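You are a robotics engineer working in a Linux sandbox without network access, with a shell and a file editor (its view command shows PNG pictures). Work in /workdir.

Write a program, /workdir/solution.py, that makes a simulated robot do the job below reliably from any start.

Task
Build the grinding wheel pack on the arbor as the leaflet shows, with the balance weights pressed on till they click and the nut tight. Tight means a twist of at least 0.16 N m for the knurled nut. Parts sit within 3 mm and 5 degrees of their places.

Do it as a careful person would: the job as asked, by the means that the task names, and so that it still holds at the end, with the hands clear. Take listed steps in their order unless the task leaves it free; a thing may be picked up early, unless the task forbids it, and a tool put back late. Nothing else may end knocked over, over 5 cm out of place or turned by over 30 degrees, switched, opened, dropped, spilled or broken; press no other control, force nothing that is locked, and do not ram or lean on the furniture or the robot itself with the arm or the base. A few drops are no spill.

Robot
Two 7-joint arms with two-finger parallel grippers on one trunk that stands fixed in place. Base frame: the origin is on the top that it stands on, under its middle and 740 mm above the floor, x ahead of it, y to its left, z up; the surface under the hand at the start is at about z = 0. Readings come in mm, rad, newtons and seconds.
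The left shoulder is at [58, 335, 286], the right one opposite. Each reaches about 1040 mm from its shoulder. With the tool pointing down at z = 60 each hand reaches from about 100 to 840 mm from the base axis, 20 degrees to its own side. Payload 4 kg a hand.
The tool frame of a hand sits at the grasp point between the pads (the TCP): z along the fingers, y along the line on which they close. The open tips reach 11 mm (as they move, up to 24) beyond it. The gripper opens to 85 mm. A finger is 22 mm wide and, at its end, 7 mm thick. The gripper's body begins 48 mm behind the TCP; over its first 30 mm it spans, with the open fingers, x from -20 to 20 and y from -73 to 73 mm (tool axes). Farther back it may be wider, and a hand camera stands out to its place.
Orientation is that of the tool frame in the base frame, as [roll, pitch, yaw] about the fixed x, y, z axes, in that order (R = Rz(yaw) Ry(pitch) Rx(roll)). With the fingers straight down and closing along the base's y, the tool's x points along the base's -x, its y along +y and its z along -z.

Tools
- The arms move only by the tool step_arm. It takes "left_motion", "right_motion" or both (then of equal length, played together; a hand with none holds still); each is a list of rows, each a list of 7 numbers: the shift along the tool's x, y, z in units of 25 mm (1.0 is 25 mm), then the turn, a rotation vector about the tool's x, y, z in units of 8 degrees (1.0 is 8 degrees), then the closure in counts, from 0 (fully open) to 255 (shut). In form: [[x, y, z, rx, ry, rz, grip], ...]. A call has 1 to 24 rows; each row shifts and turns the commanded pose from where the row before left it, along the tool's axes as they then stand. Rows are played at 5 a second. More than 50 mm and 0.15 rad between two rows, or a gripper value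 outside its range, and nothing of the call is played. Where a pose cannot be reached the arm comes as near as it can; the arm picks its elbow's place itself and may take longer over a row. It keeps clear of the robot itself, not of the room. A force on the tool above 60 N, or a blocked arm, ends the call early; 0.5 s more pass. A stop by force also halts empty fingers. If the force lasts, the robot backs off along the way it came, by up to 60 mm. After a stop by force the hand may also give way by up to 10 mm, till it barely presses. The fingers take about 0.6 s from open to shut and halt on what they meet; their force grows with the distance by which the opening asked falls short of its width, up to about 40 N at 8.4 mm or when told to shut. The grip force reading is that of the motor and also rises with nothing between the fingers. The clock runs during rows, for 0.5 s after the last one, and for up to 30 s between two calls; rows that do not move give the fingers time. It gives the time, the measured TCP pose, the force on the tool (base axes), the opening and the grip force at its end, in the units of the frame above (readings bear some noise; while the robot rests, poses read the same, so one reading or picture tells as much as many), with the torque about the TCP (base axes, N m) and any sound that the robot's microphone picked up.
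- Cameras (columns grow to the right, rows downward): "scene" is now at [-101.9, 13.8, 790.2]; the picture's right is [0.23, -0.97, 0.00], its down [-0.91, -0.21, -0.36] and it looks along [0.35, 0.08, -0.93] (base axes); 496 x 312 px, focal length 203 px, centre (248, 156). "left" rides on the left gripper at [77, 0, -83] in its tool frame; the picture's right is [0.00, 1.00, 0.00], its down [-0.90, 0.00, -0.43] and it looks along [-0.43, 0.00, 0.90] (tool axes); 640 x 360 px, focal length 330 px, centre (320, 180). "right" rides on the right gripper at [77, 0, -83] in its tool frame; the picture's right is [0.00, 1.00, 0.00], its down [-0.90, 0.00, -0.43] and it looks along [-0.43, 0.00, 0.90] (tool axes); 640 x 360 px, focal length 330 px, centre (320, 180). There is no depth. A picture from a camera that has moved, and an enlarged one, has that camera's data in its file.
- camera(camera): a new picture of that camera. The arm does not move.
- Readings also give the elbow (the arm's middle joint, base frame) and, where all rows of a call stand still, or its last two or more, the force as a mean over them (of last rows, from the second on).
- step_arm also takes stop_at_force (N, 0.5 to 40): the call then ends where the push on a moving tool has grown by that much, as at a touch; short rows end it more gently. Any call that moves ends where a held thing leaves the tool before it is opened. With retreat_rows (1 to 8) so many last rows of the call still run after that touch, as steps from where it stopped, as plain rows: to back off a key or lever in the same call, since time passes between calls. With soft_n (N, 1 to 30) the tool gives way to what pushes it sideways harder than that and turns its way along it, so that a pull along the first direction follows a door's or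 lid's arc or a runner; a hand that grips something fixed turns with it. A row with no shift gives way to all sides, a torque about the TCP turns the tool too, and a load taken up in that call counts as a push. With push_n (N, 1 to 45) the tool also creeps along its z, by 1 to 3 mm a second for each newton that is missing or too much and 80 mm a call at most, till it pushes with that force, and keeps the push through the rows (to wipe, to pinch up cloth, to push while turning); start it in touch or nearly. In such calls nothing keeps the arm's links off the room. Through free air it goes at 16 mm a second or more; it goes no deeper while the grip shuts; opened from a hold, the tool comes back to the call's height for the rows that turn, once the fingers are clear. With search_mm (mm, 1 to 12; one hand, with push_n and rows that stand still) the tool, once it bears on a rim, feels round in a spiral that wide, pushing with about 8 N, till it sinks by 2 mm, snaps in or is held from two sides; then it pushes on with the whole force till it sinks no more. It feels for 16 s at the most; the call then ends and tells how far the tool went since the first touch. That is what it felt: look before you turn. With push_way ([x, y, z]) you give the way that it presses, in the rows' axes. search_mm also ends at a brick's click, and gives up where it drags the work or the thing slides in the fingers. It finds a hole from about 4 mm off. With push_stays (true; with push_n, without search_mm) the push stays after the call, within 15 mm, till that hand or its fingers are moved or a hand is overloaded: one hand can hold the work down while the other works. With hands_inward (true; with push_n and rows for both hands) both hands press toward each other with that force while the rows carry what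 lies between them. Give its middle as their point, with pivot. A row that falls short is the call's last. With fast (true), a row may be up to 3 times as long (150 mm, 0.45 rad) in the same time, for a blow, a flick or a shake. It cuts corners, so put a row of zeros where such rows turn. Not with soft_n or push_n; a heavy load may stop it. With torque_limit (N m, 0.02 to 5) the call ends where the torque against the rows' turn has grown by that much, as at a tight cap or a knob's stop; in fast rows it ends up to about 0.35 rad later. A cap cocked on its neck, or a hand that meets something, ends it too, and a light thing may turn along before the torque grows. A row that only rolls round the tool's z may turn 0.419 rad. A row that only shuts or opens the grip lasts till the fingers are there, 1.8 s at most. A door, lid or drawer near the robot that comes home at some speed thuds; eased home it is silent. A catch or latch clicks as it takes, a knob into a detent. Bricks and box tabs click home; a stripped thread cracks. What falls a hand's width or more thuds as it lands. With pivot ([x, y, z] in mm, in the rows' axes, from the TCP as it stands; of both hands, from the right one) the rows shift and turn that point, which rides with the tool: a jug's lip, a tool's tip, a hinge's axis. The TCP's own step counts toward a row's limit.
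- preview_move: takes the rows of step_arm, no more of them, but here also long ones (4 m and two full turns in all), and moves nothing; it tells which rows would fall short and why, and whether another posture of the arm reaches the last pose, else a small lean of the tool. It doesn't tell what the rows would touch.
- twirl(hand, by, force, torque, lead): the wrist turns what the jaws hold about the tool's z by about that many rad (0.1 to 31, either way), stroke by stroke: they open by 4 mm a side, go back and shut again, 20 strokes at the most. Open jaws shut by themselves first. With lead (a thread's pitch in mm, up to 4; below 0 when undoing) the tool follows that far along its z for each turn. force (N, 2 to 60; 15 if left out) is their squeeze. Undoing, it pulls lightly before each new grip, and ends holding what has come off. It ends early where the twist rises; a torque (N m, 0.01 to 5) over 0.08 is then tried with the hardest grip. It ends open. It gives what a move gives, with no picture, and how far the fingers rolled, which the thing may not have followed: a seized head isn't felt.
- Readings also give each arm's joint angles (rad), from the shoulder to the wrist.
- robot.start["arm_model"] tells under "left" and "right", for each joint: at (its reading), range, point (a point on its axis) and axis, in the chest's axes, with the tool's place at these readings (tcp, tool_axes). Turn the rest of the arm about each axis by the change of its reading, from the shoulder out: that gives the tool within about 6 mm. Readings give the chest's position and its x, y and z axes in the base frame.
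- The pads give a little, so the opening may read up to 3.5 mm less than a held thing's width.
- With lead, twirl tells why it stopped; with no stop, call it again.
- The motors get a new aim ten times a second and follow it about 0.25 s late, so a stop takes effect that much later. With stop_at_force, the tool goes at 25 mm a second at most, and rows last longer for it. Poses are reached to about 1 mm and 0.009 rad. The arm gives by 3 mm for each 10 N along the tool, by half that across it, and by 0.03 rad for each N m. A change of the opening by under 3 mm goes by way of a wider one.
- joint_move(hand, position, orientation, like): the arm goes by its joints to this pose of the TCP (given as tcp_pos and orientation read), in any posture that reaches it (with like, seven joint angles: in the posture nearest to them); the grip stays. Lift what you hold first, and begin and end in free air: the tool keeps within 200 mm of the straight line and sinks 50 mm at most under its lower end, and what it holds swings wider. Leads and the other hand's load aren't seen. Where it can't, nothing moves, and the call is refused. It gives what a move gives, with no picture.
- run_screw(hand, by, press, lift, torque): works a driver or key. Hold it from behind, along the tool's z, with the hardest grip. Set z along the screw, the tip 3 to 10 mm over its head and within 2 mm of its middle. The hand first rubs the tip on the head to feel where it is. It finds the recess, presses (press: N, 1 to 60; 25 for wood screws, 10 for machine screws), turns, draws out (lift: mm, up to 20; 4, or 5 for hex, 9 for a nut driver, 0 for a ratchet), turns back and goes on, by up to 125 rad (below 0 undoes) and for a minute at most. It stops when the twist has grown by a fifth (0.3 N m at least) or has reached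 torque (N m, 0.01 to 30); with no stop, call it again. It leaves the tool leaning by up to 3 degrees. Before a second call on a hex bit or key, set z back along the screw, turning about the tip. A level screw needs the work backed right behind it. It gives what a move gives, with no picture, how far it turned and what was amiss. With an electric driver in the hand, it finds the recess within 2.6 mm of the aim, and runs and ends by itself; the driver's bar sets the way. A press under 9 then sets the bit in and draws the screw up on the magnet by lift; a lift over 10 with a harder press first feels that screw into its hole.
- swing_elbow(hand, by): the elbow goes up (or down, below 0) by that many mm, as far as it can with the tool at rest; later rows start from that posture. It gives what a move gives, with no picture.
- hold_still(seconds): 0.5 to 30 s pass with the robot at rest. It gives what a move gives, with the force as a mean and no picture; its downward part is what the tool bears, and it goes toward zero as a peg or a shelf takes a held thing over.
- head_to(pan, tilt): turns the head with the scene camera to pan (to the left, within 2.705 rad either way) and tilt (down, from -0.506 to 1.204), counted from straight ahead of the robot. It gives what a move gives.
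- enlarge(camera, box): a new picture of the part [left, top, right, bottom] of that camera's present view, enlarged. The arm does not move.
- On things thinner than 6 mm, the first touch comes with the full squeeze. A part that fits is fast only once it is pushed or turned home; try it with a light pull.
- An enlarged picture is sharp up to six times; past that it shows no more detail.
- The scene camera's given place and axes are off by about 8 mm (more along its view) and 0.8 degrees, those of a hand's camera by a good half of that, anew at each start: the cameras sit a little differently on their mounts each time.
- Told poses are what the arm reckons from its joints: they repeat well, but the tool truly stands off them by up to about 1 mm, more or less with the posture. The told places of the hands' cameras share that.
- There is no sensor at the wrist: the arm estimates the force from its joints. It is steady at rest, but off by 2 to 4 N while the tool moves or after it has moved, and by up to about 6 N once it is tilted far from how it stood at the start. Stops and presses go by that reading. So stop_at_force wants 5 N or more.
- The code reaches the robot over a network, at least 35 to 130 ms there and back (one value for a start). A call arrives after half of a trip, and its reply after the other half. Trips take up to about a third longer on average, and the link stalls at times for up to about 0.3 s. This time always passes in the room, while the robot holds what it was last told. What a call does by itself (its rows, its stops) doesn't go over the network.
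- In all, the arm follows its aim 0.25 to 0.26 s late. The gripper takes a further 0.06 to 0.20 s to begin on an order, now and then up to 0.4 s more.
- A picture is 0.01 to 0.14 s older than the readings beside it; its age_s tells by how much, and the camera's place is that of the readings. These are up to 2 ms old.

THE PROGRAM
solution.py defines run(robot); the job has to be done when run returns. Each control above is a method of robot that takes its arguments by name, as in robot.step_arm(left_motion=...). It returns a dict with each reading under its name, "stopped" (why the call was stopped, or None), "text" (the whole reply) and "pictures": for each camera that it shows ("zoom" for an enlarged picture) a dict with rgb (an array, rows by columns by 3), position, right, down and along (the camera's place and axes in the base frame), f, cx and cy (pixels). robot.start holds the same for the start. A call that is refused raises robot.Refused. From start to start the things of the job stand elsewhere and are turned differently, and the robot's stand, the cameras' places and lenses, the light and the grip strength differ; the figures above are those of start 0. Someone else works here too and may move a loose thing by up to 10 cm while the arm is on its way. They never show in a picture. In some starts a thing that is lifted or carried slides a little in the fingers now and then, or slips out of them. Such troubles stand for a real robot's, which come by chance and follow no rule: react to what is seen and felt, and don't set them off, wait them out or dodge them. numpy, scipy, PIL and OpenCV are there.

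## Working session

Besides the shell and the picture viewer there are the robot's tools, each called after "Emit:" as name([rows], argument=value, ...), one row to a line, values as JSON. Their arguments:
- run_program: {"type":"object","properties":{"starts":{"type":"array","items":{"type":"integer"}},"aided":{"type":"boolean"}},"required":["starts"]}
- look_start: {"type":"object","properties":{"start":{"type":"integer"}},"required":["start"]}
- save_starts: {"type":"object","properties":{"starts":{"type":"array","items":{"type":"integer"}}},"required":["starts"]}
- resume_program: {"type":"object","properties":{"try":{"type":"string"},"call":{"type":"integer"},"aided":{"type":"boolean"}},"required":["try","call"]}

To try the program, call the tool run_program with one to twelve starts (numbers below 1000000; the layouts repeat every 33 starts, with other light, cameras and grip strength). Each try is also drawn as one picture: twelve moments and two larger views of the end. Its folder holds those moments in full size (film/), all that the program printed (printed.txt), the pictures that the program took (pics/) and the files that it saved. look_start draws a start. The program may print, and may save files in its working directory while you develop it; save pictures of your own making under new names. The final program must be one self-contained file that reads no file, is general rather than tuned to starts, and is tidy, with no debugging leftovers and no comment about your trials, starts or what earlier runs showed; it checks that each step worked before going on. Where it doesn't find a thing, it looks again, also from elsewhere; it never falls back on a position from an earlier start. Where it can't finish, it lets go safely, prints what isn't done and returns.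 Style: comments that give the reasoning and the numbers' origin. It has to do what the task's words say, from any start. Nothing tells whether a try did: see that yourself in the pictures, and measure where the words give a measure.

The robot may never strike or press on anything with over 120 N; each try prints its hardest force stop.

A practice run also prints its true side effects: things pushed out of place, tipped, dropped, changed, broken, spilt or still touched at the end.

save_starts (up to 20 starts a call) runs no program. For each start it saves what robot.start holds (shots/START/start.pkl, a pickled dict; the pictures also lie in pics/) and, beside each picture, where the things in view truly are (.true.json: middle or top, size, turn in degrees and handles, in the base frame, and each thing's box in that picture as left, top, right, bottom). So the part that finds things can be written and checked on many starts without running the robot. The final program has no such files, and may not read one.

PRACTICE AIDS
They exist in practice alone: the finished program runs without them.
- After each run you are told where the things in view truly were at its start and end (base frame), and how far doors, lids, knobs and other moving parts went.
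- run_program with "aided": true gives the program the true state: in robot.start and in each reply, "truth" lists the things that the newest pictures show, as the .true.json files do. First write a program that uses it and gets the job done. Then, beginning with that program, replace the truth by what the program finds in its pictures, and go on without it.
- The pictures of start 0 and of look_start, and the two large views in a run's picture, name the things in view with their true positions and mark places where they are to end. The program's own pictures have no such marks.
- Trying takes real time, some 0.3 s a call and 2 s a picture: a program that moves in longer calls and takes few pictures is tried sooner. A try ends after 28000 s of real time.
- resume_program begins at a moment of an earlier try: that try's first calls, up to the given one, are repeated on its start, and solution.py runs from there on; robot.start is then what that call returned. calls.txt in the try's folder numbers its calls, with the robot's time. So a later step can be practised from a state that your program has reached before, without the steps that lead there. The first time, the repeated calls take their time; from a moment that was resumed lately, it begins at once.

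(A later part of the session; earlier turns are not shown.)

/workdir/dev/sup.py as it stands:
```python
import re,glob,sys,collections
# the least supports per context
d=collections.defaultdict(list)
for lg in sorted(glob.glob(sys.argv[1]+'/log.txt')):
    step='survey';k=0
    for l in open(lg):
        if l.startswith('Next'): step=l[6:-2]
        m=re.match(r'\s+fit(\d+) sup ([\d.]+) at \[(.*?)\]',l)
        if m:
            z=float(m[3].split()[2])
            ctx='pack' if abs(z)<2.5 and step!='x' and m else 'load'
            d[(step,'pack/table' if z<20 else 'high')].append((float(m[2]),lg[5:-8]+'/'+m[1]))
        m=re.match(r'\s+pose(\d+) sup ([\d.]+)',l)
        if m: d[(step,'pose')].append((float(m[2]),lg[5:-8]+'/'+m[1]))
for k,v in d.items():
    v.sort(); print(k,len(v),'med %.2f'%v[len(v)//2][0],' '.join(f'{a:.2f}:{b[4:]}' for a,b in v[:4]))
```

Emit:
run_program(starts=[110,111,112,113,114,115,116,117,118,119,121,122])

```text
start 110: the program ran to its end; ended at 530 s after 292 calls; force stops 0; side effects: none; picture: runs/036_start110/film.png
truly, at the start (base frame, mm): back flange middle [236.0, -119.0, 5.0], turned -58.0 degrees; abrasive wheel middle [569.0, -145.0, 7.0], turned -173.0 degrees; spacer ring middle [299.0, -39.0, 5.0], turned 145.0 degrees; abrasive wheel middle [86.0, -169.0, 7.0], turned -140.0 degrees; spacer ring middle [574.0, 61.0, 5.0], turned 0.0 degrees; abrasive wheel middle [437.0, -146.0, 7.0], turned 132.0 degrees; balance flange middle [773.0, -136.0, 9.0], turned -74.0 degrees; balance weight middle [652.0, 47.0, 7.0], turned 51.0 degrees; balance weight middle [508.0, 77.0, 7.0], turned -135.0 degrees; balance weight middle [532.0, 122.0, 7.0], turned -110.0 degrees; knurled nut middle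 [359.0, -25.0, 15.0], turned 3.0 degrees; leaflet middle [428.0, 290.0, 133.0], turned 8.0 degrees
truly, at the end (base frame, mm): abrasive wheel middle [480.0, -20.0, 58.0], turned -142.0 degrees; abrasive wheel middle [480.0, -20.0, 80.0], turned -35.0 degrees; abrasive wheel middle [480.0, -20.0, 102.0], turned 132.0 degrees; balance flange middle [480.0, -20.0, 117.0], turned -120.0 degrees; balance weight middle [500.0, -9.0, 125.0], turned 97.0 degrees; balance weight middle [480.0, -43.0, 125.0], turned 164.0 degrees; balance weight middle [460.0, -9.0, 125.0], turned 176.0 degrees; knurled nut middle [480.0, -20.0, 134.0], turned 40.0 degrees
Done: the pack is built and its nut is tight.

start 111: the program ran to its end; ended at 540 s after 288 calls; force stops 0; side effects: none; picture: runs/036_start111/film.png
truly, at the start (base frame, mm): back flange middle [668.0, -131.0, 5.0], turned 59.0 degrees; abrasive wheel middle [800.0, 110.0, 7.0], turned 91.0 degrees; spacer ring middle [346.0, 124.0, 5.0], turned -82.0 degrees; abrasive wheel middle [354.0, -159.0, 7.0], turned 164.0 degrees; spacer ring middle [531.0, -180.0, 5.0], turned 26.0 degrees; abrasive wheel middle [434.0, -7.0, 7.0], turned 129.0 degrees; balance flange middle [693.0, -235.0, 9.0], turned 131.0 degrees; balance weight middle [480.0, -112.0, 7.0], turned -35.0 degrees; balance weight middle [708.0, 37.0, 7.0], turned -33.0 degrees; balance weight middle [482.0, 120.0, 7.0], turned 63.0 degrees; knurled nut middle [588.0, 93.0, 15.0], turned 53.0 degrees; leaflet middle [580.0, 295.0, 133.0], turned 5.0 degrees
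truly, at the end (base frame, mm): back flange middle [580.0, -20.0, 47.0], turned 89.0 degrees; abrasive wheel middle [580.0, -20.0, 58.0], turned 95.0 degrees; spacer ring middle [580.0, -20.0, 69.0], turned -97.0 degrees; abrasive wheel middle [580.0, -19.0, 80.0], turned 104.0 degrees; spacer ring middle [580.0, -19.0, 91.0], turned -36.0 degrees; abrasive wheel middle [580.0, -20.0, 102.0], turned 144.0 degrees; balance flange middle [580.0, -20.0, 117.0], turned -120.0 degrees; balance weight middle [580.0, -42.0, 125.0], turned -5.0 degrees; balance weight middle [600.0, -8.0, 125.0], turned -63.0 degrees; balance weight middle [560.0, -8.0, 125.0], turned -9.0 degrees; knurled nut middle [580.0, -20.0, 134.0], turned 43.0 degrees
Done: the pack is built and its nut is tight.

start 112: the program ran to its end; ended at 669 s after 409 calls; force stops 0; side effects: none; picture: runs/036_start112/film.png
truly, at the start (base frame, mm): back flange middle [382.0, -233.0, 5.0], turned 173.0 degrees; abrasive wheel middle [592.0, -12.0, 7.0], turned 159.0 degrees; spacer ring middle [442.0, -105.0, 5.0], turned -180.0 degrees; abrasive wheel middle [154.0, 103.0, 7.0], turned 100.0 degrees; spacer ring middle [667.0, -75.0, 5.0], turned 14.0 degrees; abrasive wheel middle [399.0, 58.0, 7.0], turned 37.0 degrees; balance flange middle [468.0, -204.0, 9.0], turned -99.0 degrees; balance weight middle [741.0, 139.0, 7.0], turned 27.0 degrees; balance weight middle [780.0, -89.0, 7.0], turned -133.0 degrees; balance weight middle [506.0, 66.0, 7.0], turned 124.0 degrees; knurled nut middle [307.0, -27.0, 15.0], turned 81.0 degrees; leaflet middle [441.0, 291.0, 133.0], turned 4.0 degrees
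truly, at the end (base frame, mm): back flange middle [480.0, -20.0, 47.0], turned 172.0 degrees; abrasive wheel middle [480.0, -20.0, 58.0], turned 159.0 degrees; spacer ring middle [480.0, -20.0, 91.0], turned -149.0 degrees; abrasive wheel middle [480.0, -20.0, 80.0], turned -170.0 degrees; spacer ring middle [480.0, -20.0, 69.0], turned -16.0 degrees; abrasive wheel middle [480.0, -20.0, 102.0], turned 54.0 degrees; balance flange middle [480.0, -20.0, 117.0], turned -118.0 degrees; balance weight middle [499.0, -8.0, 125.0], turned 60.0 degrees; balance weight middle [460.0, -9.0, 125.0], turned -5.0 degrees; balance weight middle [481.0, -43.0, 125.0], turned 64.0 degrees; knurled nut middle [480.0, -20.0, 134.0], turned 118.0 degrees
Trouble: the back flange slipped out of the fingers.
Trouble: the balance weight does not sit in the fingers as it should.
Trouble: the balance weight slipped out of the fingers.
Trouble: the balance weight did not click.
Done: the pack is built and its nut is tight.

start 113: the program ran to its end; ended at 772 s after 456 calls; force stops 0; side effects: none; picture: runs/036_start113/film.png
truly, at the start (base frame, mm): back flange middle [135.0, 48.0, 5.0], turned 117.0 degrees; abrasive wheel middle [348.0, -148.0, 7.0], turned -37.0 degrees; spacer ring middle [170.0, -55.0, 5.0], turned 14.0 degrees; abrasive wheel middle [39.0, 124.0, 7.0], turned -100.0 degrees; spacer ring middle [141.0, -131.0, 5.0], turned -141.0 degrees; abrasive wheel middle [263.0, 144.0, 7.0], turned 28.0 degrees; balance flange middle [177.0, -352.0, 9.0], turned -55.0 degrees; knurled nut middle [305.0, -26.0, 15.0], turned 124.0 degrees; leaflet middle [538.0, -259.0, 133.0], turned -87.0 degrees
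truly, at the end (base frame, mm): abrasive wheel middle [230.0, -180.0, 58.0], turned -67.0 degrees; abrasive wheel middle [230.0, -180.0, 80.0], turned -160.0 degrees; abrasive wheel middle [230.0, -180.0, 102.0], turned 71.0 degrees; balance flange middle [230.0, -180.0, 117.0], turned 28.0 degrees; balance weight middle [241.0, -200.0, 125.0], turned 64.0 degrees; balance weight middle [242.0, -161.0, 125.0], turned -50.0 degrees; balance weight middle [207.0, -179.0, 125.0], turned 159.0 degrees; knurled nut middle [230.0, -180.0, 134.0], turned 131.0 degrees
Trouble: the balance weight slipped out of the fingers.
Trouble: the balance weight is not between the fingers.
Trouble: the balance weight slipped out of the fingers.
Trouble: the balance weight did not click.
Done: the pack is built and its nut is tight.

start 114: the program ran to its end; ended at 538 s after 289 calls; force stops 0; side effects: none; picture: runs/036_start114/film.png
truly, at the start (base frame, mm): back flange middle [252.0, -37.0, 5.0], turned 150.0 degrees; abrasive wheel middle [739.0, -273.0, 7.0], turned 79.0 degrees; spacer ring middle [363.0, 71.0, 5.0], turned 74.0 degrees; abrasive wheel middle [618.0, -124.0, 7.0], turned -46.0 degrees; spacer ring middle [728.0, 0.0, 5.0], turned -37.0 degrees; abrasive wheel middle [565.0, 97.0, 7.0], turned 74.0 degrees; balance flange middle [881.0, -54.0, 9.0], turned -137.0 degrees; balance weight middle [465.0, -77.0, 7.0], turned -106.0 degrees; balance weight middle [451.0, 40.0, 7.0], turned -117.0 degrees; balance weight middle [730.0, -92.0, 7.0], turned 57.0 degrees; knurled nut middle [451.0, -224.0, 15.0], turned 77.0 degrees; leaflet middle [529.0, 255.0, 133.0], turned 0.0 degrees
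truly, at the end (base frame, mm): back flange middle [580.0, -20.0, 47.0], turned 60.0 degrees; abrasive wheel middle [580.0, -19.0, 58.0], turned 109.0 degrees; spacer ring middle [580.0, -20.0, 69.0], turned 75.0 degrees; abrasive wheel middle [580.0, -20.0, 80.0], turned -91.0 degrees; spacer ring middle [580.0, -20.0, 91.0], turned -53.0 degrees; abrasive wheel middle [580.0, -20.0, 102.0], turned 44.0 degrees; balance flange middle [580.0, -20.0, 117.0], turned -121.0 degrees; balance weight middle [580.0, -42.0, 125.0], turned -75.0 degrees; balance weight middle [600.0, -9.0, 125.0], turned -132.0 degrees; balance weight middle [561.0, -8.0, 125.0], turned 13.0 degrees; knurled nut middle [580.0, -20.0, 134.0], turned 37.0 degrees
Done: the pack is built and its nut is tight.

start 115: the program ran to its end; ended at 550 s after 303 calls; force stops 0; side effects: none; picture: runs/036_start115/film.png
truly, at the start (base frame, mm): back flange middle [902.0, 32.0, 5.0], turned -6.0 degrees; abrasive wheel middle [650.0, 28.0, 7.0], turned 110.0 degrees; spacer ring middle [581.0, 144.0, 5.0], turned 124.0 degrees; abrasive wheel middle [803.0, 64.0, 7.0], turned 44.0 degrees; spacer ring middle [398.0, 2.0, 5.0], turned -127.0 degrees; abrasive wheel middle [701.0, -81.0, 7.0], turned 74.0 degrees; balance flange middle [544.0, -98.0, 9.0], turned 162.0 degrees; balance weight middle [348.0, 31.0, 7.0], turned 122.0 degrees; balance weight middle [463.0, 96.0, 7.0], turned 63.0 degrees; balance weight middle [381.0, 134.0, 7.0], turned 108.0 degrees; knurled nut middle [676.0, 168.0, 15.0], turned 98.0 degrees; leaflet middle [585.0, -264.0, 133.0], turned -175.0 degrees
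truly, at the end (base frame, mm): back flange middle [520.0, 20.0, 47.0], turned -21.0 degrees; abrasive wheel middle [520.0, 20.0, 58.0], turned 111.0 degrees; spacer ring middle [520.0, 20.0, 69.0], turned 154.0 degrees; abrasive wheel middle [520.0, 20.0, 80.0], turned -16.0 degrees; abrasive wheel middle [520.0, 20.0, 102.0], turned 59.0 degrees; balance flange middle [520.0, 20.0, 117.0], turned 178.0 degrees; balance weight middle [521.0, 43.0, 125.0], turned 76.0 degrees; balance weight middle [539.0, 8.0, 125.0], turned 93.0 degrees; balance weight middle [500.0, 9.0, 125.0], turned 76.0 degrees; knurled nut middle [520.0, 20.0, 134.0], turned 89.0 degrees
Done: the pack is built and its nut is tight.

start 116: the program ran to its end; ended at 537 s after 304 calls; force stops 0; side effects: none; picture: runs/036_start116/film.png
truly, at the start (base frame, mm): back flange middle [351.0, -132.0, 5.0], turned -142.0 degrees; abrasive wheel middle [831.0, -76.0, 7.0], turned 105.0 degrees; spacer ring middle [391.0, 50.0, 5.0], turned 169.0 degrees; abrasive wheel middle [124.0, -95.0, 7.0], turned 144.0 degrees; spacer ring middle [734.0, 104.0, 5.0], turned -108.0 degrees; abrasive wheel middle [301.0, 63.0, 7.0], turned -41.0 degrees; balance flange middle [562.0, -201.0, 9.0], turned -138.0 degrees; balance weight middle [743.0, 53.0, 7.0], turned -94.0 degrees; balance weight middle [455.0, 80.0, 7.0], turned -140.0 degrees; balance weight middle [640.0, 36.0, 7.0], turned 6.0 degrees; knurled nut middle [219.0, -72.0, 15.0], turned 155.0 degrees; leaflet middle [457.0, 268.0, 133.0], turned -10.0 degrees
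truly, at the end (base frame, mm): abrasive wheel middle [480.0, -20.0, 58.0], turned 90.0 degrees; abrasive wheel middle [480.0, -20.0, 80.0], turned -158.0 degrees; abrasive wheel middle [480.0, -20.0, 102.0], turned -83.0 degrees; balance flange middle [480.0, -20.0, 117.0], turned -119.0 degrees; balance weight middle [499.0, -8.0, 125.0], turned -94.0 degrees; balance weight middle [480.0, -43.0, 125.0], turned -36.0 degrees; balance weight middle [460.0, -9.0, 125.0], turned -68.0 degrees; knurled nut middle [480.0, -20.0, 134.0], turned 85.0 degrees
Done: the pack is built and its nut is tight.

start 117: the program ran to its end; ended at 537 s after 296 calls; force stops 0; side effects: none; picture: runs/036_start117/film.png
truly, at the start (base frame, mm): back flange middle [366.0, -12.0, 5.0], turned 167.0 degrees; abrasive wheel middle [723.0, 62.0, 7.0], turned 62.0 degrees; spacer ring middle [275.0, -139.0, 5.0], turned 58.0 degrees; abrasive wheel middle [551.0, 126.0, 7.0], turned 170.0 degrees; spacer ring middle [654.0, -206.0, 5.0], turned 92.0 degrees; abrasive wheel middle [730.0, -43.0, 7.0], turned -80.0 degrees; balance flange middle [897.0, -45.0, 9.0], turned -29.0 degrees; balance weight middle [842.0, 41.0, 7.0], turned 122.0 degrees; balance weight middle [559.0, -123.0, 7.0], turned -168.0 degrees; balance weight middle [612.0, 98.0, 7.0], turned 42.0 degrees; knurled nut middle [374.0, 110.0, 15.0], turned 99.0 degrees; leaflet middle [564.0, 291.0, 133.0], turned 5.0 degrees
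truly, at the end (base frame, mm): back flange middle [580.0, -20.0, 47.0], turned 107.0 degrees; abrasive wheel middle [580.0, -20.0, 58.0], turned 80.0 degrees; spacer ring middle [580.0, -20.0, 91.0], turned -47.0 degrees; abrasive wheel middle [580.0, -20.0, 80.0], turned 156.0 degrees; spacer ring middle [580.0, -20.0, 69.0], turned 92.0 degrees; abrasive wheel middle [580.0, -20.0, 102.0], turned -81.0 degrees; balance flange middle [580.0, -20.0, 117.0], turned -2.0 degrees; balance weight middle [600.0, -9.0, 125.0], turned 121.0 degrees; balance weight middle [561.0, -8.0, 125.0], turned 131.0 degrees; balance weight middle [579.0, -43.0, 125.0], turned 147.0 degrees; knurled nut middle [580.0, -20.0, 134.0], turned -2.0 degrees
Done: the pack is built and its nut is tight.

start 118: the program ran to its end; ended at 575 s after 303 calls; force stops 0; side effects: none; picture: runs/036_start118/film.png
truly, at the start (base frame, mm): back flange middle [246.0, -313.0, 5.0], turned 130.0 degrees; abrasive wheel middle [283.0, 40.0, 7.0], turned 84.0 degrees; spacer ring middle [182.0, -180.0, 5.0], turned 145.0 degrees; abrasive wheel middle [275.0, 210.0, 7.0], turned -57.0 degrees; spacer ring middle [303.0, -202.0, 5.0], turned 57.0 degrees; abrasive wheel middle [138.0, 56.0, 7.0], turned 148.0 degrees; balance flange middle [355.0, -291.0, 9.0], turned 99.0 degrees; balance weight middle [407.0, -128.0, 7.0], turned 0.0 degrees; knurled nut middle [279.0, 317.0, 15.0], turned -26.0 degrees; leaflet middle [583.0, -146.0, 133.0], turned -80.0 degrees
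truly, at the end (base frame, mm): abrasive wheel middle [280.0, -80.0, 58.0], turned 84.0 degrees; abrasive wheel middle [280.0, -80.0, 80.0], turned 123.0 degrees; abrasive wheel middle [280.0, -80.0, 102.0], turned -167.0 degrees; balance flange middle [280.0, -80.0, 117.0], turned 30.0 degrees; balance weight middle [292.0, -61.0, 125.0], turned -151.0 degrees; balance weight middle [257.0, -80.0, 125.0], turned 83.0 degrees; balance weight middle [292.0, -100.0, 125.0], turned 0.0 degrees; knurled nut middle [280.0, -80.0, 134.0], turned -34.0 degrees
Trouble: the spacer ring is not between the fingers.
Done: the pack is built and its nut is tight.

start 119: the program ran to its end; ended at 504 s after 279 calls; force stops 0; side effects: none; picture: runs/036_start119/film.png
truly, at the start (base frame, mm): back flange middle [403.0, -71.0, 5.0], turned -109.0 degrees; abrasive wheel middle [385.0, -220.0, 7.0], turned -25.0 degrees; spacer ring middle [213.0, 129.0, 5.0], turned 82.0 degrees; abrasive wheel middle [264.0, 54.0, 7.0], turned -177.0 degrees; spacer ring middle [63.0, -188.0, 5.0], turned 59.0 degrees; abrasive wheel middle [181.0, 264.0, 7.0], turned 163.0 degrees; balance flange middle [220.0, -376.0, 9.0], turned -32.0 degrees; balance weight middle [364.0, -297.0, 7.0], turned 143.0 degrees; knurled nut middle [196.0, -57.0, 15.0], turned 25.0 degrees; leaflet middle [557.0, -217.0, 133.0], turned -93.0 degrees
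truly, at the end (base frame, mm): abrasive wheel middle [280.0, -180.0, 58.0], turned -40.0 degrees; abrasive wheel middle [280.0, -180.0, 80.0], turned -87.0 degrees; abrasive wheel middle [280.0, -180.0, 102.0], turned -122.0 degrees; balance flange middle [280.0, -180.0, 117.0], turned 29.0 degrees; balance weight middle [292.0, -160.0, 125.0], turned -43.0 degrees; balance weight middle [257.0, -180.0, 125.0], turned 155.0 degrees; balance weight middle [291.0, -200.0, 125.0], turned 157.0 degrees; knurled nut middle [280.0, -180.0, 134.0], turned 89.0 degrees
Done: the pack is built and its nut is tight.

start 121: the program ran to its end; ended at 539 s after 300 calls; force stops 0; side effects: none; picture: runs/036_start121/film.png
truly, at the start (base frame, mm): back flange middle [248.0, 335.0, 5.0], turned 76.0 degrees; abrasive wheel middle [355.0, -409.0, 7.0], turned 86.0 degrees; spacer ring middle [104.0, 36.0, 5.0], turned 39.0 degrees; abrasive wheel middle [153.0, 200.0, 7.0], turned 68.0 degrees; spacer ring middle [329.0, -320.0, 5.0], turned 47.0 degrees; abrasive wheel middle [383.0, -65.0, 7.0], turned 82.0 degrees; balance flange middle [204.0, -203.0, 9.0], turned -88.0 degrees; balance weight middle [393.0, -190.0, 7.0], turned 146.0 degrees; balance weight middle [311.0, 28.0, 7.0], turned -40.0 degrees; knurled nut middle [186.0, 18.0, 15.0], turned 83.0 degrees; leaflet middle [589.0, -124.0, 133.0], turned -94.0 degrees
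truly, at the end (base frame, mm): abrasive wheel middle [280.0, -80.0, 58.0], turned 116.0 degrees; abrasive wheel middle [280.0, -80.0, 80.0], turned 84.0 degrees; abrasive wheel middle [280.0, -80.0, 102.0], turned 130.0 degrees; balance flange middle [280.0, -80.0, 117.0], turned -89.0 degrees; balance weight middle [291.0, -60.0, 125.0], turned 117.0 degrees; balance weight middle [257.0, -80.0, 125.0], turned -99.0 degrees; balance weight middle [292.0, -99.0, 125.0], turned 33.0 degrees; knurled nut middle [280.0, -80.0, 134.0], turned 150.0 degrees
Trouble: the cream wheel is not between the fingers.
Done: the pack is built and its nut is tight.

start 122: the program ran to its end; ended at 522 s after 277 calls; force stops 0; side effects: none; picture: runs/036_start122/film.png
truly, at the start (base frame, mm): back flange middle [387.0, 36.0, 5.0], turned 169.0 degrees; abrasive wheel middle [787.0, -3.0, 7.0], turned 86.0 degrees; spacer ring middle [501.0, -205.0, 5.0], turned -140.0 degrees; abrasive wheel middle [248.0, 24.0, 7.0], turned 41.0 degrees; spacer ring middle [582.0, 80.0, 5.0], turned 98.0 degrees; abrasive wheel middle [451.0, -44.0, 7.0], turned -83.0 degrees; balance flange middle [709.0, -226.0, 9.0], turned 80.0 degrees; balance weight middle [899.0, 29.0, 7.0], turned 138.0 degrees; balance weight middle [457.0, -119.0, 7.0], turned 164.0 degrees; balance weight middle [521.0, -113.0, 7.0], turned -135.0 degrees; knurled nut middle [524.0, 88.0, 15.0], turned -111.0 degrees; leaflet middle [494.0, 264.0, 133.0], turned 6.0 degrees
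truly, at the end (base frame, mm): back flange middle [580.0, -20.0, 47.0], turned 94.0 degrees; abrasive wheel middle [580.0, -20.0, 58.0], turned 85.0 degrees; spacer ring middle [580.0, -20.0, 69.0], turned -170.0 degrees; abrasive wheel middle [580.0, -20.0, 80.0], turned -63.0 degrees; spacer ring middle [580.0, -20.0, 91.0], turned 144.0 degrees; abrasive wheel middle [580.0, -20.0, 102.0], turned -128.0 degrees; balance flange middle [580.0, -20.0, 117.0], turned 121.0 degrees; balance weight middle [600.0, -8.0, 125.0], turned 138.0 degrees; balance weight middle [581.0, -42.0, 125.0], turned -136.0 degrees; balance weight middle [560.0, -8.0, 125.0], turned 166.0 degrees; knurled nut middle [580.0, -20.0, 134.0], turned -137.0 degrees
Done: the pack is built and its nut is tight.
```

```bash
cd /workdir && for d in runs/034* runs/036*; do echo -n "$(basename $d) "; grep "twirl" $d/log.txt | tail -1 | sed -E "s/.*\{'by': ([0-9.]+), 'torque': ([0-9.]+).*gap [^ ]+ (.*)/\1 \2 \3/" | sed 's/the twist at the wrist rose to the torque asked for/ROSE/' | cut -c1-90; done; python3 dev/sup.py 'runs/036*' | cut -c1-200
```

```text
034_start33 0.6 0.24 {'stopped': 'ROSE', 'fingers rolled': '0.017', 'strokes': '2'} 
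034_start34 0.6 0.24 {'stopped': 'ROSE', 'fingers rolled': '0.035', 'strokes': '2'} 
034_start35 0.6 0.24 {'stopped': 'ROSE', 'fingers rolled': '0.035', 'strokes': '2'} 
034_start36 0.6 0.24 {'stopped': 'ROSE', 'fingers rolled': '0.035', 'strokes': '2'} 
034_start37 0.6 0.24 {'stopped': 'ROSE', 'fingers rolled': '0.035', 'strokes': '2'} 
034_start38 0.6 0.24 {'stopped': 'ROSE', 'fingers rolled': '0.017', 'strokes': '2'} 
034_start39 0.6 0.24 {'stopped': 'ROSE', 'fingers rolled': '0.035', 'strokes': '2'} 
034_start41 0.6 0.24 {'stopped': 'ROSE', 'fingers rolled': '0.035', 'strokes': '2'} 
034_start42 0.6 0.24 {'stopped': 'ROSE', 'fingers rolled': '0.017', 'strokes': '2'} 
034_start43 0.6 0.24 {'stopped': 'ROSE', 'fingers rolled': '0.035', 'strokes': '2'} 
034_start47 0.6 0.24 {'stopped': 'ROSE', 'fingers rolled': '0.017', 'strokes': '2'} 
034_start54 0.6 0.24 {'stopped': 'ROSE', 'fingers rolled': '0.035', 'strokes': '2'} 
036_start110 0.6 0.24 {'stopped': 'ROSE', 'fingers rolled': '0.017', 'strokes': '2'} 
036_start111 0.6 0.24 {'stopped': 'ROSE', 'fingers rolled': '0.017', 'strokes': '2'} 
036_start112 0.6 0.24 {'stopped': 'ROSE', 'fingers rolled': '0.035', 'strokes': '2'} 
036_start113 0.6 0.24 {'stopped': 'ROSE', 'fingers rolled': '0.017', 'strokes': '2'} 
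036_start114 0.6 0.24 {'stopped': 'ROSE', 'fingers rolled': '0.017', 'strokes': '2'} 
036_start115 0.6 0.24 {'stopped': 'ROSE', 'fingers rolled': '0.035', 'strokes': '2'} 
036_start116 0.6 0.24 {'stopped': 'ROSE', 'fingers rolled': '0.017', 'strokes': '2'} 
036_start117 0.6 0.24 {'stopped': 'ROSE', 'fingers rolled': '0.017', 'strokes': '2'} 
036_start118 0.6 0.24 {'stopped': 'ROSE', 'fingers rolled': '0.035', 'strokes': '2'} 
036_start119 0.6 0.24 {'stopped': 'ROSE', 'fingers rolled': '0.017', 'strokes': '2'} 
036_start121 0.6 0.24 {'stopped': 'ROSE', 'fingers rolled': '0.035', 'strokes': '2'} 
036_start122 0.6 0.24 {'stopped': 'ROSE', 'fingers rolled': '0.017', 'strokes': '2'} 
('find the arbor and the parts', 'pack/table') 48 med 0.83 0.68:start114/001 0.69:start114/002 0.74:start111/003 0.74:start116/001
('put on the back flange', 'pose') 26 med 0.97 0.92:start116/006 0.93:start112/009 0.95:start122/006 0.96:start110/006
('put on the back flange', 'pack/table') 37 med 0.90 0.42:start113/010 0.53:start116/010 0.58:start116/011 0.61:start117/010
('put on the back flange', 'high') 57 med 0.95 0.84:start112/018 0.90:start112/011 0.90:start116/008 0.91:start116/016
('put on the green wheel', 'pose') 24 med 0.96 0.93:start112/019 0.93:start116/017 0.94:start115/016 0.94:start121/015
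('put on the green wheel', 'pack/table') 24 med 0.94 0.76:start116/022 0.79:start117/020 0.82:start112/024 0.83:start113/019
('put on the green wheel', 'high') 52 med 0.95 0.75:start111/021 0.82:start112/026 0.82:start116/024 0.83:start121/022
('put on the spacer ring', 'pose') 51 med 0.87 0.00:start118/043 0.68:start112/027 0.73:start122/022 0.75:start118/044
('put on the spacer ring', 'pack/table') 49 med 0.86 0.04:start118/042 0.67:start111/045 0.69:start116/030 0.73:start122/024
('put on the spacer ring', 'high') 115 med 0.92 0.72:start112/031 0.78:start112/033 0.78:start116/029 0.81:start116/031
('put on the pink wheel', 'pose') 24 med 0.89 0.85:start122/031 0.86:start112/037 0.87:start111/032 0.88:start111/031
('put on the pink wheel', 'pack/table') 24 med 0.87 0.63:start117/036 0.66:start116/041 0.73:start118/036 0.73:start122/035
('put on the pink wheel', 'high') 59 med 0.93 0.77:start110/041 0.77:start112/044 0.79:start111/039 0.79:start113/039
('put on the cream wheel', 'pose') 28 med 0.82 0.20:start121/051 0.21:start121/052 0.50:start112/055 0.65:start122/047
('put on the cream wheel', 'pack/table') 25 med 0.77 0.11:start121/050 0.67:start112/060 0.71:start118/057 0.75:start113/052
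('put on the cream wheel', 'high') 56 med 0.85 0.35:start112/057 0.60:start112/062 0.61:start119/053 0.64:start113/057
('put on the balance flange', 'pose') 24 med 0.97 0.85:start112/063 0.91:start112/064 0.91:start122/054 0.92:start111/056
('put on the balance flange', 'pack/table') 24 med 0.89 0.49:start112/068 0.63:start111/061 0.64:start122/059 0.66:start117/063
('put on the balance flange', 'high') 54 med 0.90 0.82:start113/062 0.82:start113/064 0.82:start119/058 0.83:start119/060
('press on a balance weight', 'pose') 108 med 0.96 0.00:start113/077 0.01:start113/091 0.14:start113/079 0.18:start113/078
('press on a balance weight', 'pack/table') 82 med 0.86 0.02:start113/090 0.47:start110/090 0.47:start112/117 0.49:start113/097
('press on a balance weight', 'high') 152 med 0.90 0.14:start112/083 0.16:start112/082 0.23:start112/081 0.55:start112/096
('put on the knurled nut', 'pose') 24 med 0.83 0.65:start117/090 0.67:start118/092 0.71:start111/089 0.71:start122/084
('put on the knurled nut', 'pack/table') 25 med 0.76 0.50:start118/093 0.59:start111/090 0.59:start122/085 0.60:start117/091
('put on the knurled nut', 'high') 42 med 0.83 0.75:start111/091 0.75:start118/094 0.76:start112/122 0.76:start121/095
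('tighten the knurled nut', 'high') 48 med 0.84 0.57:start118/100 0.57:start118/101 0.75:start112/128 0.76:start122/093
```

```bash
cd /workdir && awk '/Trouble: the balance weight slipped/{p=1} p' runs/036_start113/log.txt | grep -v "joint_move\|^   fit" | sed -E 's/ F\[[^]]*\] T[-0-9.]+//' | cut -c1-170 | head -110
```

```text
Trouble: the balance weight slipped out of the fingers.
  #229 290.6 step_arm l  [284.6, -226.2, 167.2] gap 16.4/0.1  
  #230 291.8 step_arm l  [284.9, -226.0, 197.5] gap 16.4/0.0  
   pose077 sup 0.00 n 43 balance weight mid [  50.49 -353.95    7.  ] floor 0.0 lean 0 head 0 spin -0 from [  51.01 -350.24    7.  ] reach 10
   pose078 sup 0.18 n 46 balance weight mid [ 43.24 -17.95   6.27] floor 0.0 lean 88 head 63 spin 180 from [ 50.86 -12.73   7.  ] reach 10
   pose079 sup 0.14 n 73 balance weight mid [  3.59 -45.12   6.16] floor 0.0 lean 89 head -0 spin -0 from [  4.3  -39.18   7.  ] reach 10
   pose080 sup 0.22 n 36 balance weight mid [10.45 -8.8   7.  ] floor 0.0 lean 0 head 0 spin -0 from [13.14 -9.64  7.  ] reach 10
   pose081 sup 0.20 n 40 balance weight mid [13.64 -5.62  7.  ] floor -0.0 lean 0 head 0 spin 0 from [18.12 -1.15  7.  ] reach 10
   pose082 sup 0.42 n 26 balance weight mid [ 266.9  -227.73   18.36] floor 12.0 lean 87 head -178 spin -0 from [ 257.48 -214.98   19.  ] reach 27
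   pose083 sup 0.56 n 27 balance weight mid [ 194.74 -227.6    19.19] floor 12.0 lean 79 head 180 spin -0 from [ 203.08 -215.07   19.  ] reach 27
   wrong colour
   pose084 sup 0.36 n 38 balance weight mid [ 248.43 -121.1    18.37] floor 12.0 lean 87 head 122 spin 180 from [ 257.36 -144.58   19.  ] reach 27
   pose085 sup 0.43 n 46 balance weight mid [ 176.21 -140.4    19.  ] floor 12.0 lean 0 head 0 spin -1 from [ 202.96 -144.67   19.  ] reach 27
   pose086 sup 0.98 n 48 balance weight mid [ 207.65 -179.1   125.  ] floor 118.0 lean 0 head 0 spin 0 from [ 230.22 -179.83  125.  ] reach 27
   pose087 sup 1.00 n 48 balance weight mid [ 207.62 -179.1   125.  ] floor 118.0 lean 0 head 0 spin 0 from [ 207.65 -179.1   125.  ] reach 4
   scan left [ 230.22 -179.83   -0.  ] [('knurled n', 302, -30, 12), ('balance w', 227, -278, 7)]
   plan left balance weight mid [ 226.9  -277.85    7.  ] floor 0.0 lean 0 head 0 spin 0 tilt 0 cost 9.3 phi 315 rest None gap 12.0 14.0 
  #254 311.2 step_arm l  [226.6, -277.7, 111.4] gap 26.5/0.0  
   pose088 sup 0.97 n 44 balance weight mid [ 226.92 -277.66    7.  ] floor 0.0 lean 0 head 0 spin 0 from [ 226.9  -277.85    7.  ] reach 18
   pose089 sup 0.98 n 45 balance weight mid [ 226.92 -277.66    7.  ] floor 0.0 lean 0 head 0 spin 0 from [ 226.92 -277.66    7.  ] reach 4
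   plan left balance weight mid [ 226.92 -277.66    7.  ] floor 0.0 lean 0 head 0 spin 0 tilt 0 cost 3.7 phi 315 rest None gap 12.0 14.0 ready
  #258 313.1 step_arm l  [227.3, -277.8, 54.7] gap 26.5/0.1  
  #259 314.9 step_arm l {'stop_at_force': 8} [227.2, -277.6, 26.4] gap 26.5/0.1  
  #261 316.2 step_arm l  [227.2, -278.0, 67.2] gap 26.5/0.0  
Trouble: the balance weight is not between the fingers.
  #262 317.2 step_arm l  [227.2, -277.9, 66.9] gap 40.3/0.0  
  #263 318.6 step_arm l  [227.0, -277.4, 100.7] gap 40.3/0.1  
   plan left balance weight mid [ 226.92 -277.66    7.  ] floor 0.0 lean 0 head 0 spin 0 tilt 0 cost 3.7 phi 315 rest None gap 12.0 14.0 ready
  #265 320.6 step_arm l  [226.8, -277.9, 111.1] gap 26.5/0.0  
   pose091 sup 0.01 n 36 balance weight mid [ 229.19 -265.09    6.07] floor 0.0 lean 89 head -23 spin 0 from [ 226.92 -277.66    7.  ] reach 18
   plan left balance weight mid [ 178.15 -321.82    7.  ] floor 0.0 lean 0 head 0 spin 0 tilt 35 cost 7.3 phi 210 rest None gap 12.0 14.0 
  #270 330.9 step_arm l  [212.8, -301.8, 102.8] gap 26.5/0.1  
   pose092 sup 0.98 n 40 balance weight mid [ 179.17 -322.35    7.  ] floor 0.0 lean 0 head 0 spin 0 from [ 178.15 -321.82    7.  ] reach 18
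   pose093 sup 0.96 n 40 balance weight mid [ 179.17 -322.34    7.  ] floor 0.0 lean 0 head 0 spin 0 from [ 179.17 -322.35    7.  ] reach 4
   plan left balance weight mid [ 179.17 -322.34    7.  ] floor 0.0 lean 0 head 0 spin 0 tilt 35 cost 1.7 phi 210 rest None gap 12.0 14.0 ready
  #274 332.8 step_arm l  [184.5, -319.3, 56.4] gap 26.5/0.0  
  #275 334.5 step_arm l {'stop_at_force': 8} [184.2, -319.5, 29.1] gap 26.5/0.0  
  #277 335.9 step_arm l  [184.6, -318.9, 28.7] gap 12.0/16.9  
  #278 337.2 step_arm l  [184.5, -318.9, 98.7] gap 12.0/17.0  
  #284 343.6 step_arm l  [240.4, -194.1, 168.3] gap 12.0/17.7  
  #286 347.9 step_arm l {'stop_at_force': 7} [240.6, -194.2, 152.5] gap 12.0/17.2 {'stopped': 'row 18 (left hand): force'} 
  #287 350.8 step_arm l {'stop_at_force': 10} [240.4, -193.9, 146.4] gap 12.0/17.2 {'stopped': 'row 10 (left hand): force', 'heard': 'snap'} 
  #288 351.8 step_arm l  [240.3, -194.1, 146.4] gap 26.5/0.1  
  #289 353.0 step_arm l  [241.0, -193.8, 186.4] gap 26.5/0.1  
Next: press on a balance weight.
   no plan [('knurled nut mid [302.34 -29.74  15.  ] floor 0.0 lean 0 head 0 spin 0', 12.0), ('balance weight mid [ 282.87 -161.46    7.  ] floor 0.0 lean 0 head 0 spin 0
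   pose099 sup 0.86 n 26 balance weight mid [ 284.22 -146.42    6.18] floor -0.0 lean 89 head 79 spin -180 from [ 282.87 -161.46    7.  ] reach 18
   pose100 sup 0.86 n 26 balance weight mid [ 284.21 -146.41    6.17] floor 0.0 lean 89 head 79 spin -180 from [ 284.22 -146.42    6.18] reach 4
   plan left balance weight mid [ 284.21 -146.41    6.17] floor 0.0 lean 89 head 79 spin -180 tilt 90 cost 7.7 phi 15 rest 90 gap 14.0 8.0 
  #296 369.4 step_arm l  [312.4, -153.9, 112.3] gap 22.1/0.1  
   pose101 sup 0.66 n 26 balance weight mid [ 286.52 -147.23    6.06] floor -0.0 lean 89 head -102 spin 0 from [ 284.21 -146.41    6.17] reach 18
   pose102 sup 0.46 n 26 balance weight mid [ 285.79 -147.16    6.  ] floor -0.0 lean 90 head 79 spin 0 from [ 286.52 -147.23    6.06] reach 4
   plan left balance weight mid [ 285.79 -147.16    6.  ] floor -0.0 lean 90 head 79 spin 0 tilt 90 cost 0.5 phi 15 rest 90 gap 14.0 8.0 ready
  #300 372.4 step_arm l  [299.4, -149.2, 55.0] gap 22.1/0.0  
  #301 374.1 step_arm l {'stop_at_force': 8} [299.5, -149.7, 29.5] gap 22.1/0.0  
  #303 375.2 step_arm l  [299.5, -149.5, 29.5] gap 14.0/16.4  
  #304 376.4 step_arm l  [299.2, -150.7, 62.7] gap 6.0/0.0 {'stopped': 'row 4 (left hand): the held thing left the tool'} 
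Trouble: the balance weight slipped out of the fingers.
  #305 377.4 step_arm l  [298.8, -149.5, 60.9] gap 20.0/0.0  
  #306 380.8 step_arm l  [298.6, -150.2, 197.4] gap 20.0/0.1  
   pose104 sup 0.89 n 33 balance weight mid [ 296.16 -145.28    7.  ] floor 0.0 lean 0 head 0 spin 0 from [ 297.43 -144.3     7.  ] reach 10
   pose105 sup 0.91 n 33 balance weight mid [ 296.15 -145.32    7.  ] floor 0.0 lean 0 head 0 spin 0 from [ 296.16 -145.28    7.  ] reach 4
   scan left [ 230.05 -180.01   -0.  ] [('knurled n', 302, -30, 12), ('balance w', 296, -145, 3)]
   plan left balance weight mid [ 296.15 -145.32    7.  ] floor 0.0 lean 0 head 0 spin 0 tilt 25 cost 10.1 phi 180 rest None gap 12.0 14.0 
  #322 396.9 step_arm l  [323.7, -145.3, 108.4] gap 26.0/0.1  
   pose106 sup 0.99 n 33 balance weight mid [ 296.47 -145.27    7.  ] floor 0.0 lean 0 head 0 spin -0 from [ 296.15 -145.32    7.  ] reach 18
   pose107 sup 0.90 n 33 balance weight mid [ 296.45 -145.27    7.  ] floor 0.0 lean 0 head 0 spin -0 from [ 296.47 -145.27    7.  ] reach 4
   plan left balance weight mid [ 296.45 -145.27    7.  ] floor 0.0 lean 0 head 0 spin -0 tilt 25 cost 4.9 phi 180 rest None gap 12.0 14.0 ready
  #326 398.8 step_arm l  [299.7, -145.0, 56.6] gap 25.5/0.1  
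  #327 400.5 step_arm l {'stop_at_force': 8} [299.3, -145.9, 29.5] gap 25.5/0.1  
  #329 401.8 step_arm l  [299.0, -146.0, 29.6] gap 12.0/15.4  
  #330 403.2 step_arm l  [299.0, -146.0, 99.9] gap 12.0/15.9  
  #336 409.3 step_arm l  [242.2, -156.7, 169.6] gap 12.0/15.7  
  #338 414.6 step_arm l {'stop_at_force': 7} [243.0, -157.1, 147.5] gap 12.0/15.5 {'stopped': 'row 23 (left hand): force'} 
  #339 416.2 step_arm l {'stop_at_force': 10} [243.1, -157.7, 146.0] gap 12.0/15.2  
  #341 417.8 step_arm l  [243.0, -157.6, 146.0] gap 26.5/0.1  
  #342 418.8 step_arm l  [243.1, -156.8, 162.1] gap 26.5/0.0  
  #343 419.6 step_arm l  [242.8, -158.0, 164.8] gap 26.5/0.0  
  #344 420.6 step_arm l  [242.8, -158.1, 164.8] gap 0.0/15.9  
  #345 423.5 step_arm l {'stop_at_force': 14} [243.1, -158.5, 157.8] gap 0.0/11.2 {'stopped': 'row 12 (left hand): force'} 
  #346 426.3 step_arm l {'stop_at_force': 20} [243.6, -158.6, 157.5] gap 0.0/11.3 {'stopped': 'row 11 (left hand): force'} 
  #347 427.5 step_arm l  [242.4, -157.3, 196.4] gap 0.0/16.0  
Trouble: the balance weight did not click.
  #348 428.7 step_arm l  [242.4, -157.3, 196.1] gap 14.0/0.0  
  #349 429.5 step_arm l  [242.4, -157.6, 197.1] gap 14.0/0.1  
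   plan left balance weight* mid [ 241.22 -159.62  125.  ] floor 118.0 lean 180 head 0 spin 0 tilt 145 cost 4.2 phi 300 rest 90 gap 12.0 14.0 
  #352 440.1 step_arm l  [265.4, -118.1, 219.3] gap 26.0/0.2  
   pose114 sup 0.95 n 42 balance weight* mid [ 241.12 -161.67  125.  ] floor 118.0 lean 180 head 0 spin -0 from [ 241.22 -159.62  125.  ] reach 18
   pose115 sup 0.88 n 42 balance weight* mid [ 241.13 -161.7   125.  ] floor 118.0 lean 180 head 0 spin -0 from [ 241.12 -161.67  125.  ] reach 4
   plan left balance weight* mid [ 241.13 -161.7   125.  ] floor 118.0 lean 180 head 0 spin -0 tilt 145 cost -1.3 phi 300 rest 90 gap 12.0 14.0 ready
  #356 441.8 step_arm l  [247.2, -149.6, 171.6] gap 26.0/0.0  
  #357 443.4 step_arm l {'stop_at_force': 8} [248.8, -150.0, 145.0] gap 26.0/0.0  
  #359 444.8 step_arm l  [248.6, -150.0, 145.4] gap 12.0/15.3  
  #360 445.9 step_arm l  [247.8, -150.6, 194.7] gap 12.0/15.4  
  #366 456.5 step_arm l  [360.1, -159.1, 44.0] gap 12.0/15.3  
  #367 459.6 step_arm l {'stop_at_force': 7} [360.6, -158.9, 22.4] gap 12.0/15.5 {'stopped': 'row 13 (left hand): force'} 
  #368 460.6 step_arm l  [360.6, -158.9, 22.3] gap 26.5/0.1  
  #369 462.0 step_arm l  [360.1, -157.9, 89.9] gap 26.5/0.1  
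   plan right balance weight* mid [ 360.44 -179.79    6.  ] floor 0.0 lean 90 head -90 spin 60 tilt 55 cost 3.6 phi 0 rest 0.0 gap 12.0 14.0 
  #374 478.5 step_arm r  [360.5, -226.7, 101.2] gap 26.0/0.0  
   pose120 sup 0.97 n 44 balance weight* mid [ 360.37 -176.2     6.11] floor 0.0 lean 91 head -89 spin 60 from [ 360.44 -179.79    6.  ] reach 18
   pose121 sup 0.97 n 45 balance weight* mid [ 360.36 -176.19    6.08] floor -0.0 lean 91 head -89 spin 60 from [ 360.37 -176.2     6.11] reach 4
   plan right balance weight* mid [ 360.36 -176.19    6.08] floor -0.0 lean 91 head -89 spin 60 tilt 55 cost -2.7 phi 0 rest 0.0 gap 12.0 14.0 ready
  #378 480.4 step_arm r  [360.8, -189.0, 52.4] gap 26.0/0.1  
  #379 482.0 step_arm r {'stop_at_force': 8} [360.1, -188.8, 26.5] gap 26.0/0.0  
  #381 483.3 step_arm r  [360.0, -188.8, 26.6] gap 12.0/15.4  
  #382 484.7 step_arm r  [359.7, -189.3, 96.7] gap 12.0/15.3  
  #389 504.1 step_arm r  [360.1, -198.9, 44.5] gap 12.0/15.2  
  #390 507.0 step_arm r {'stop_at_force': 7} [360.9, -200.1, 23.1] gap 12.0/14.7 {'stopped': 'row 12 (right hand): force'} 
  #391 508.2 step_arm r  [360.9, -200.1, 23.1] gap 26.5/0.1  
```

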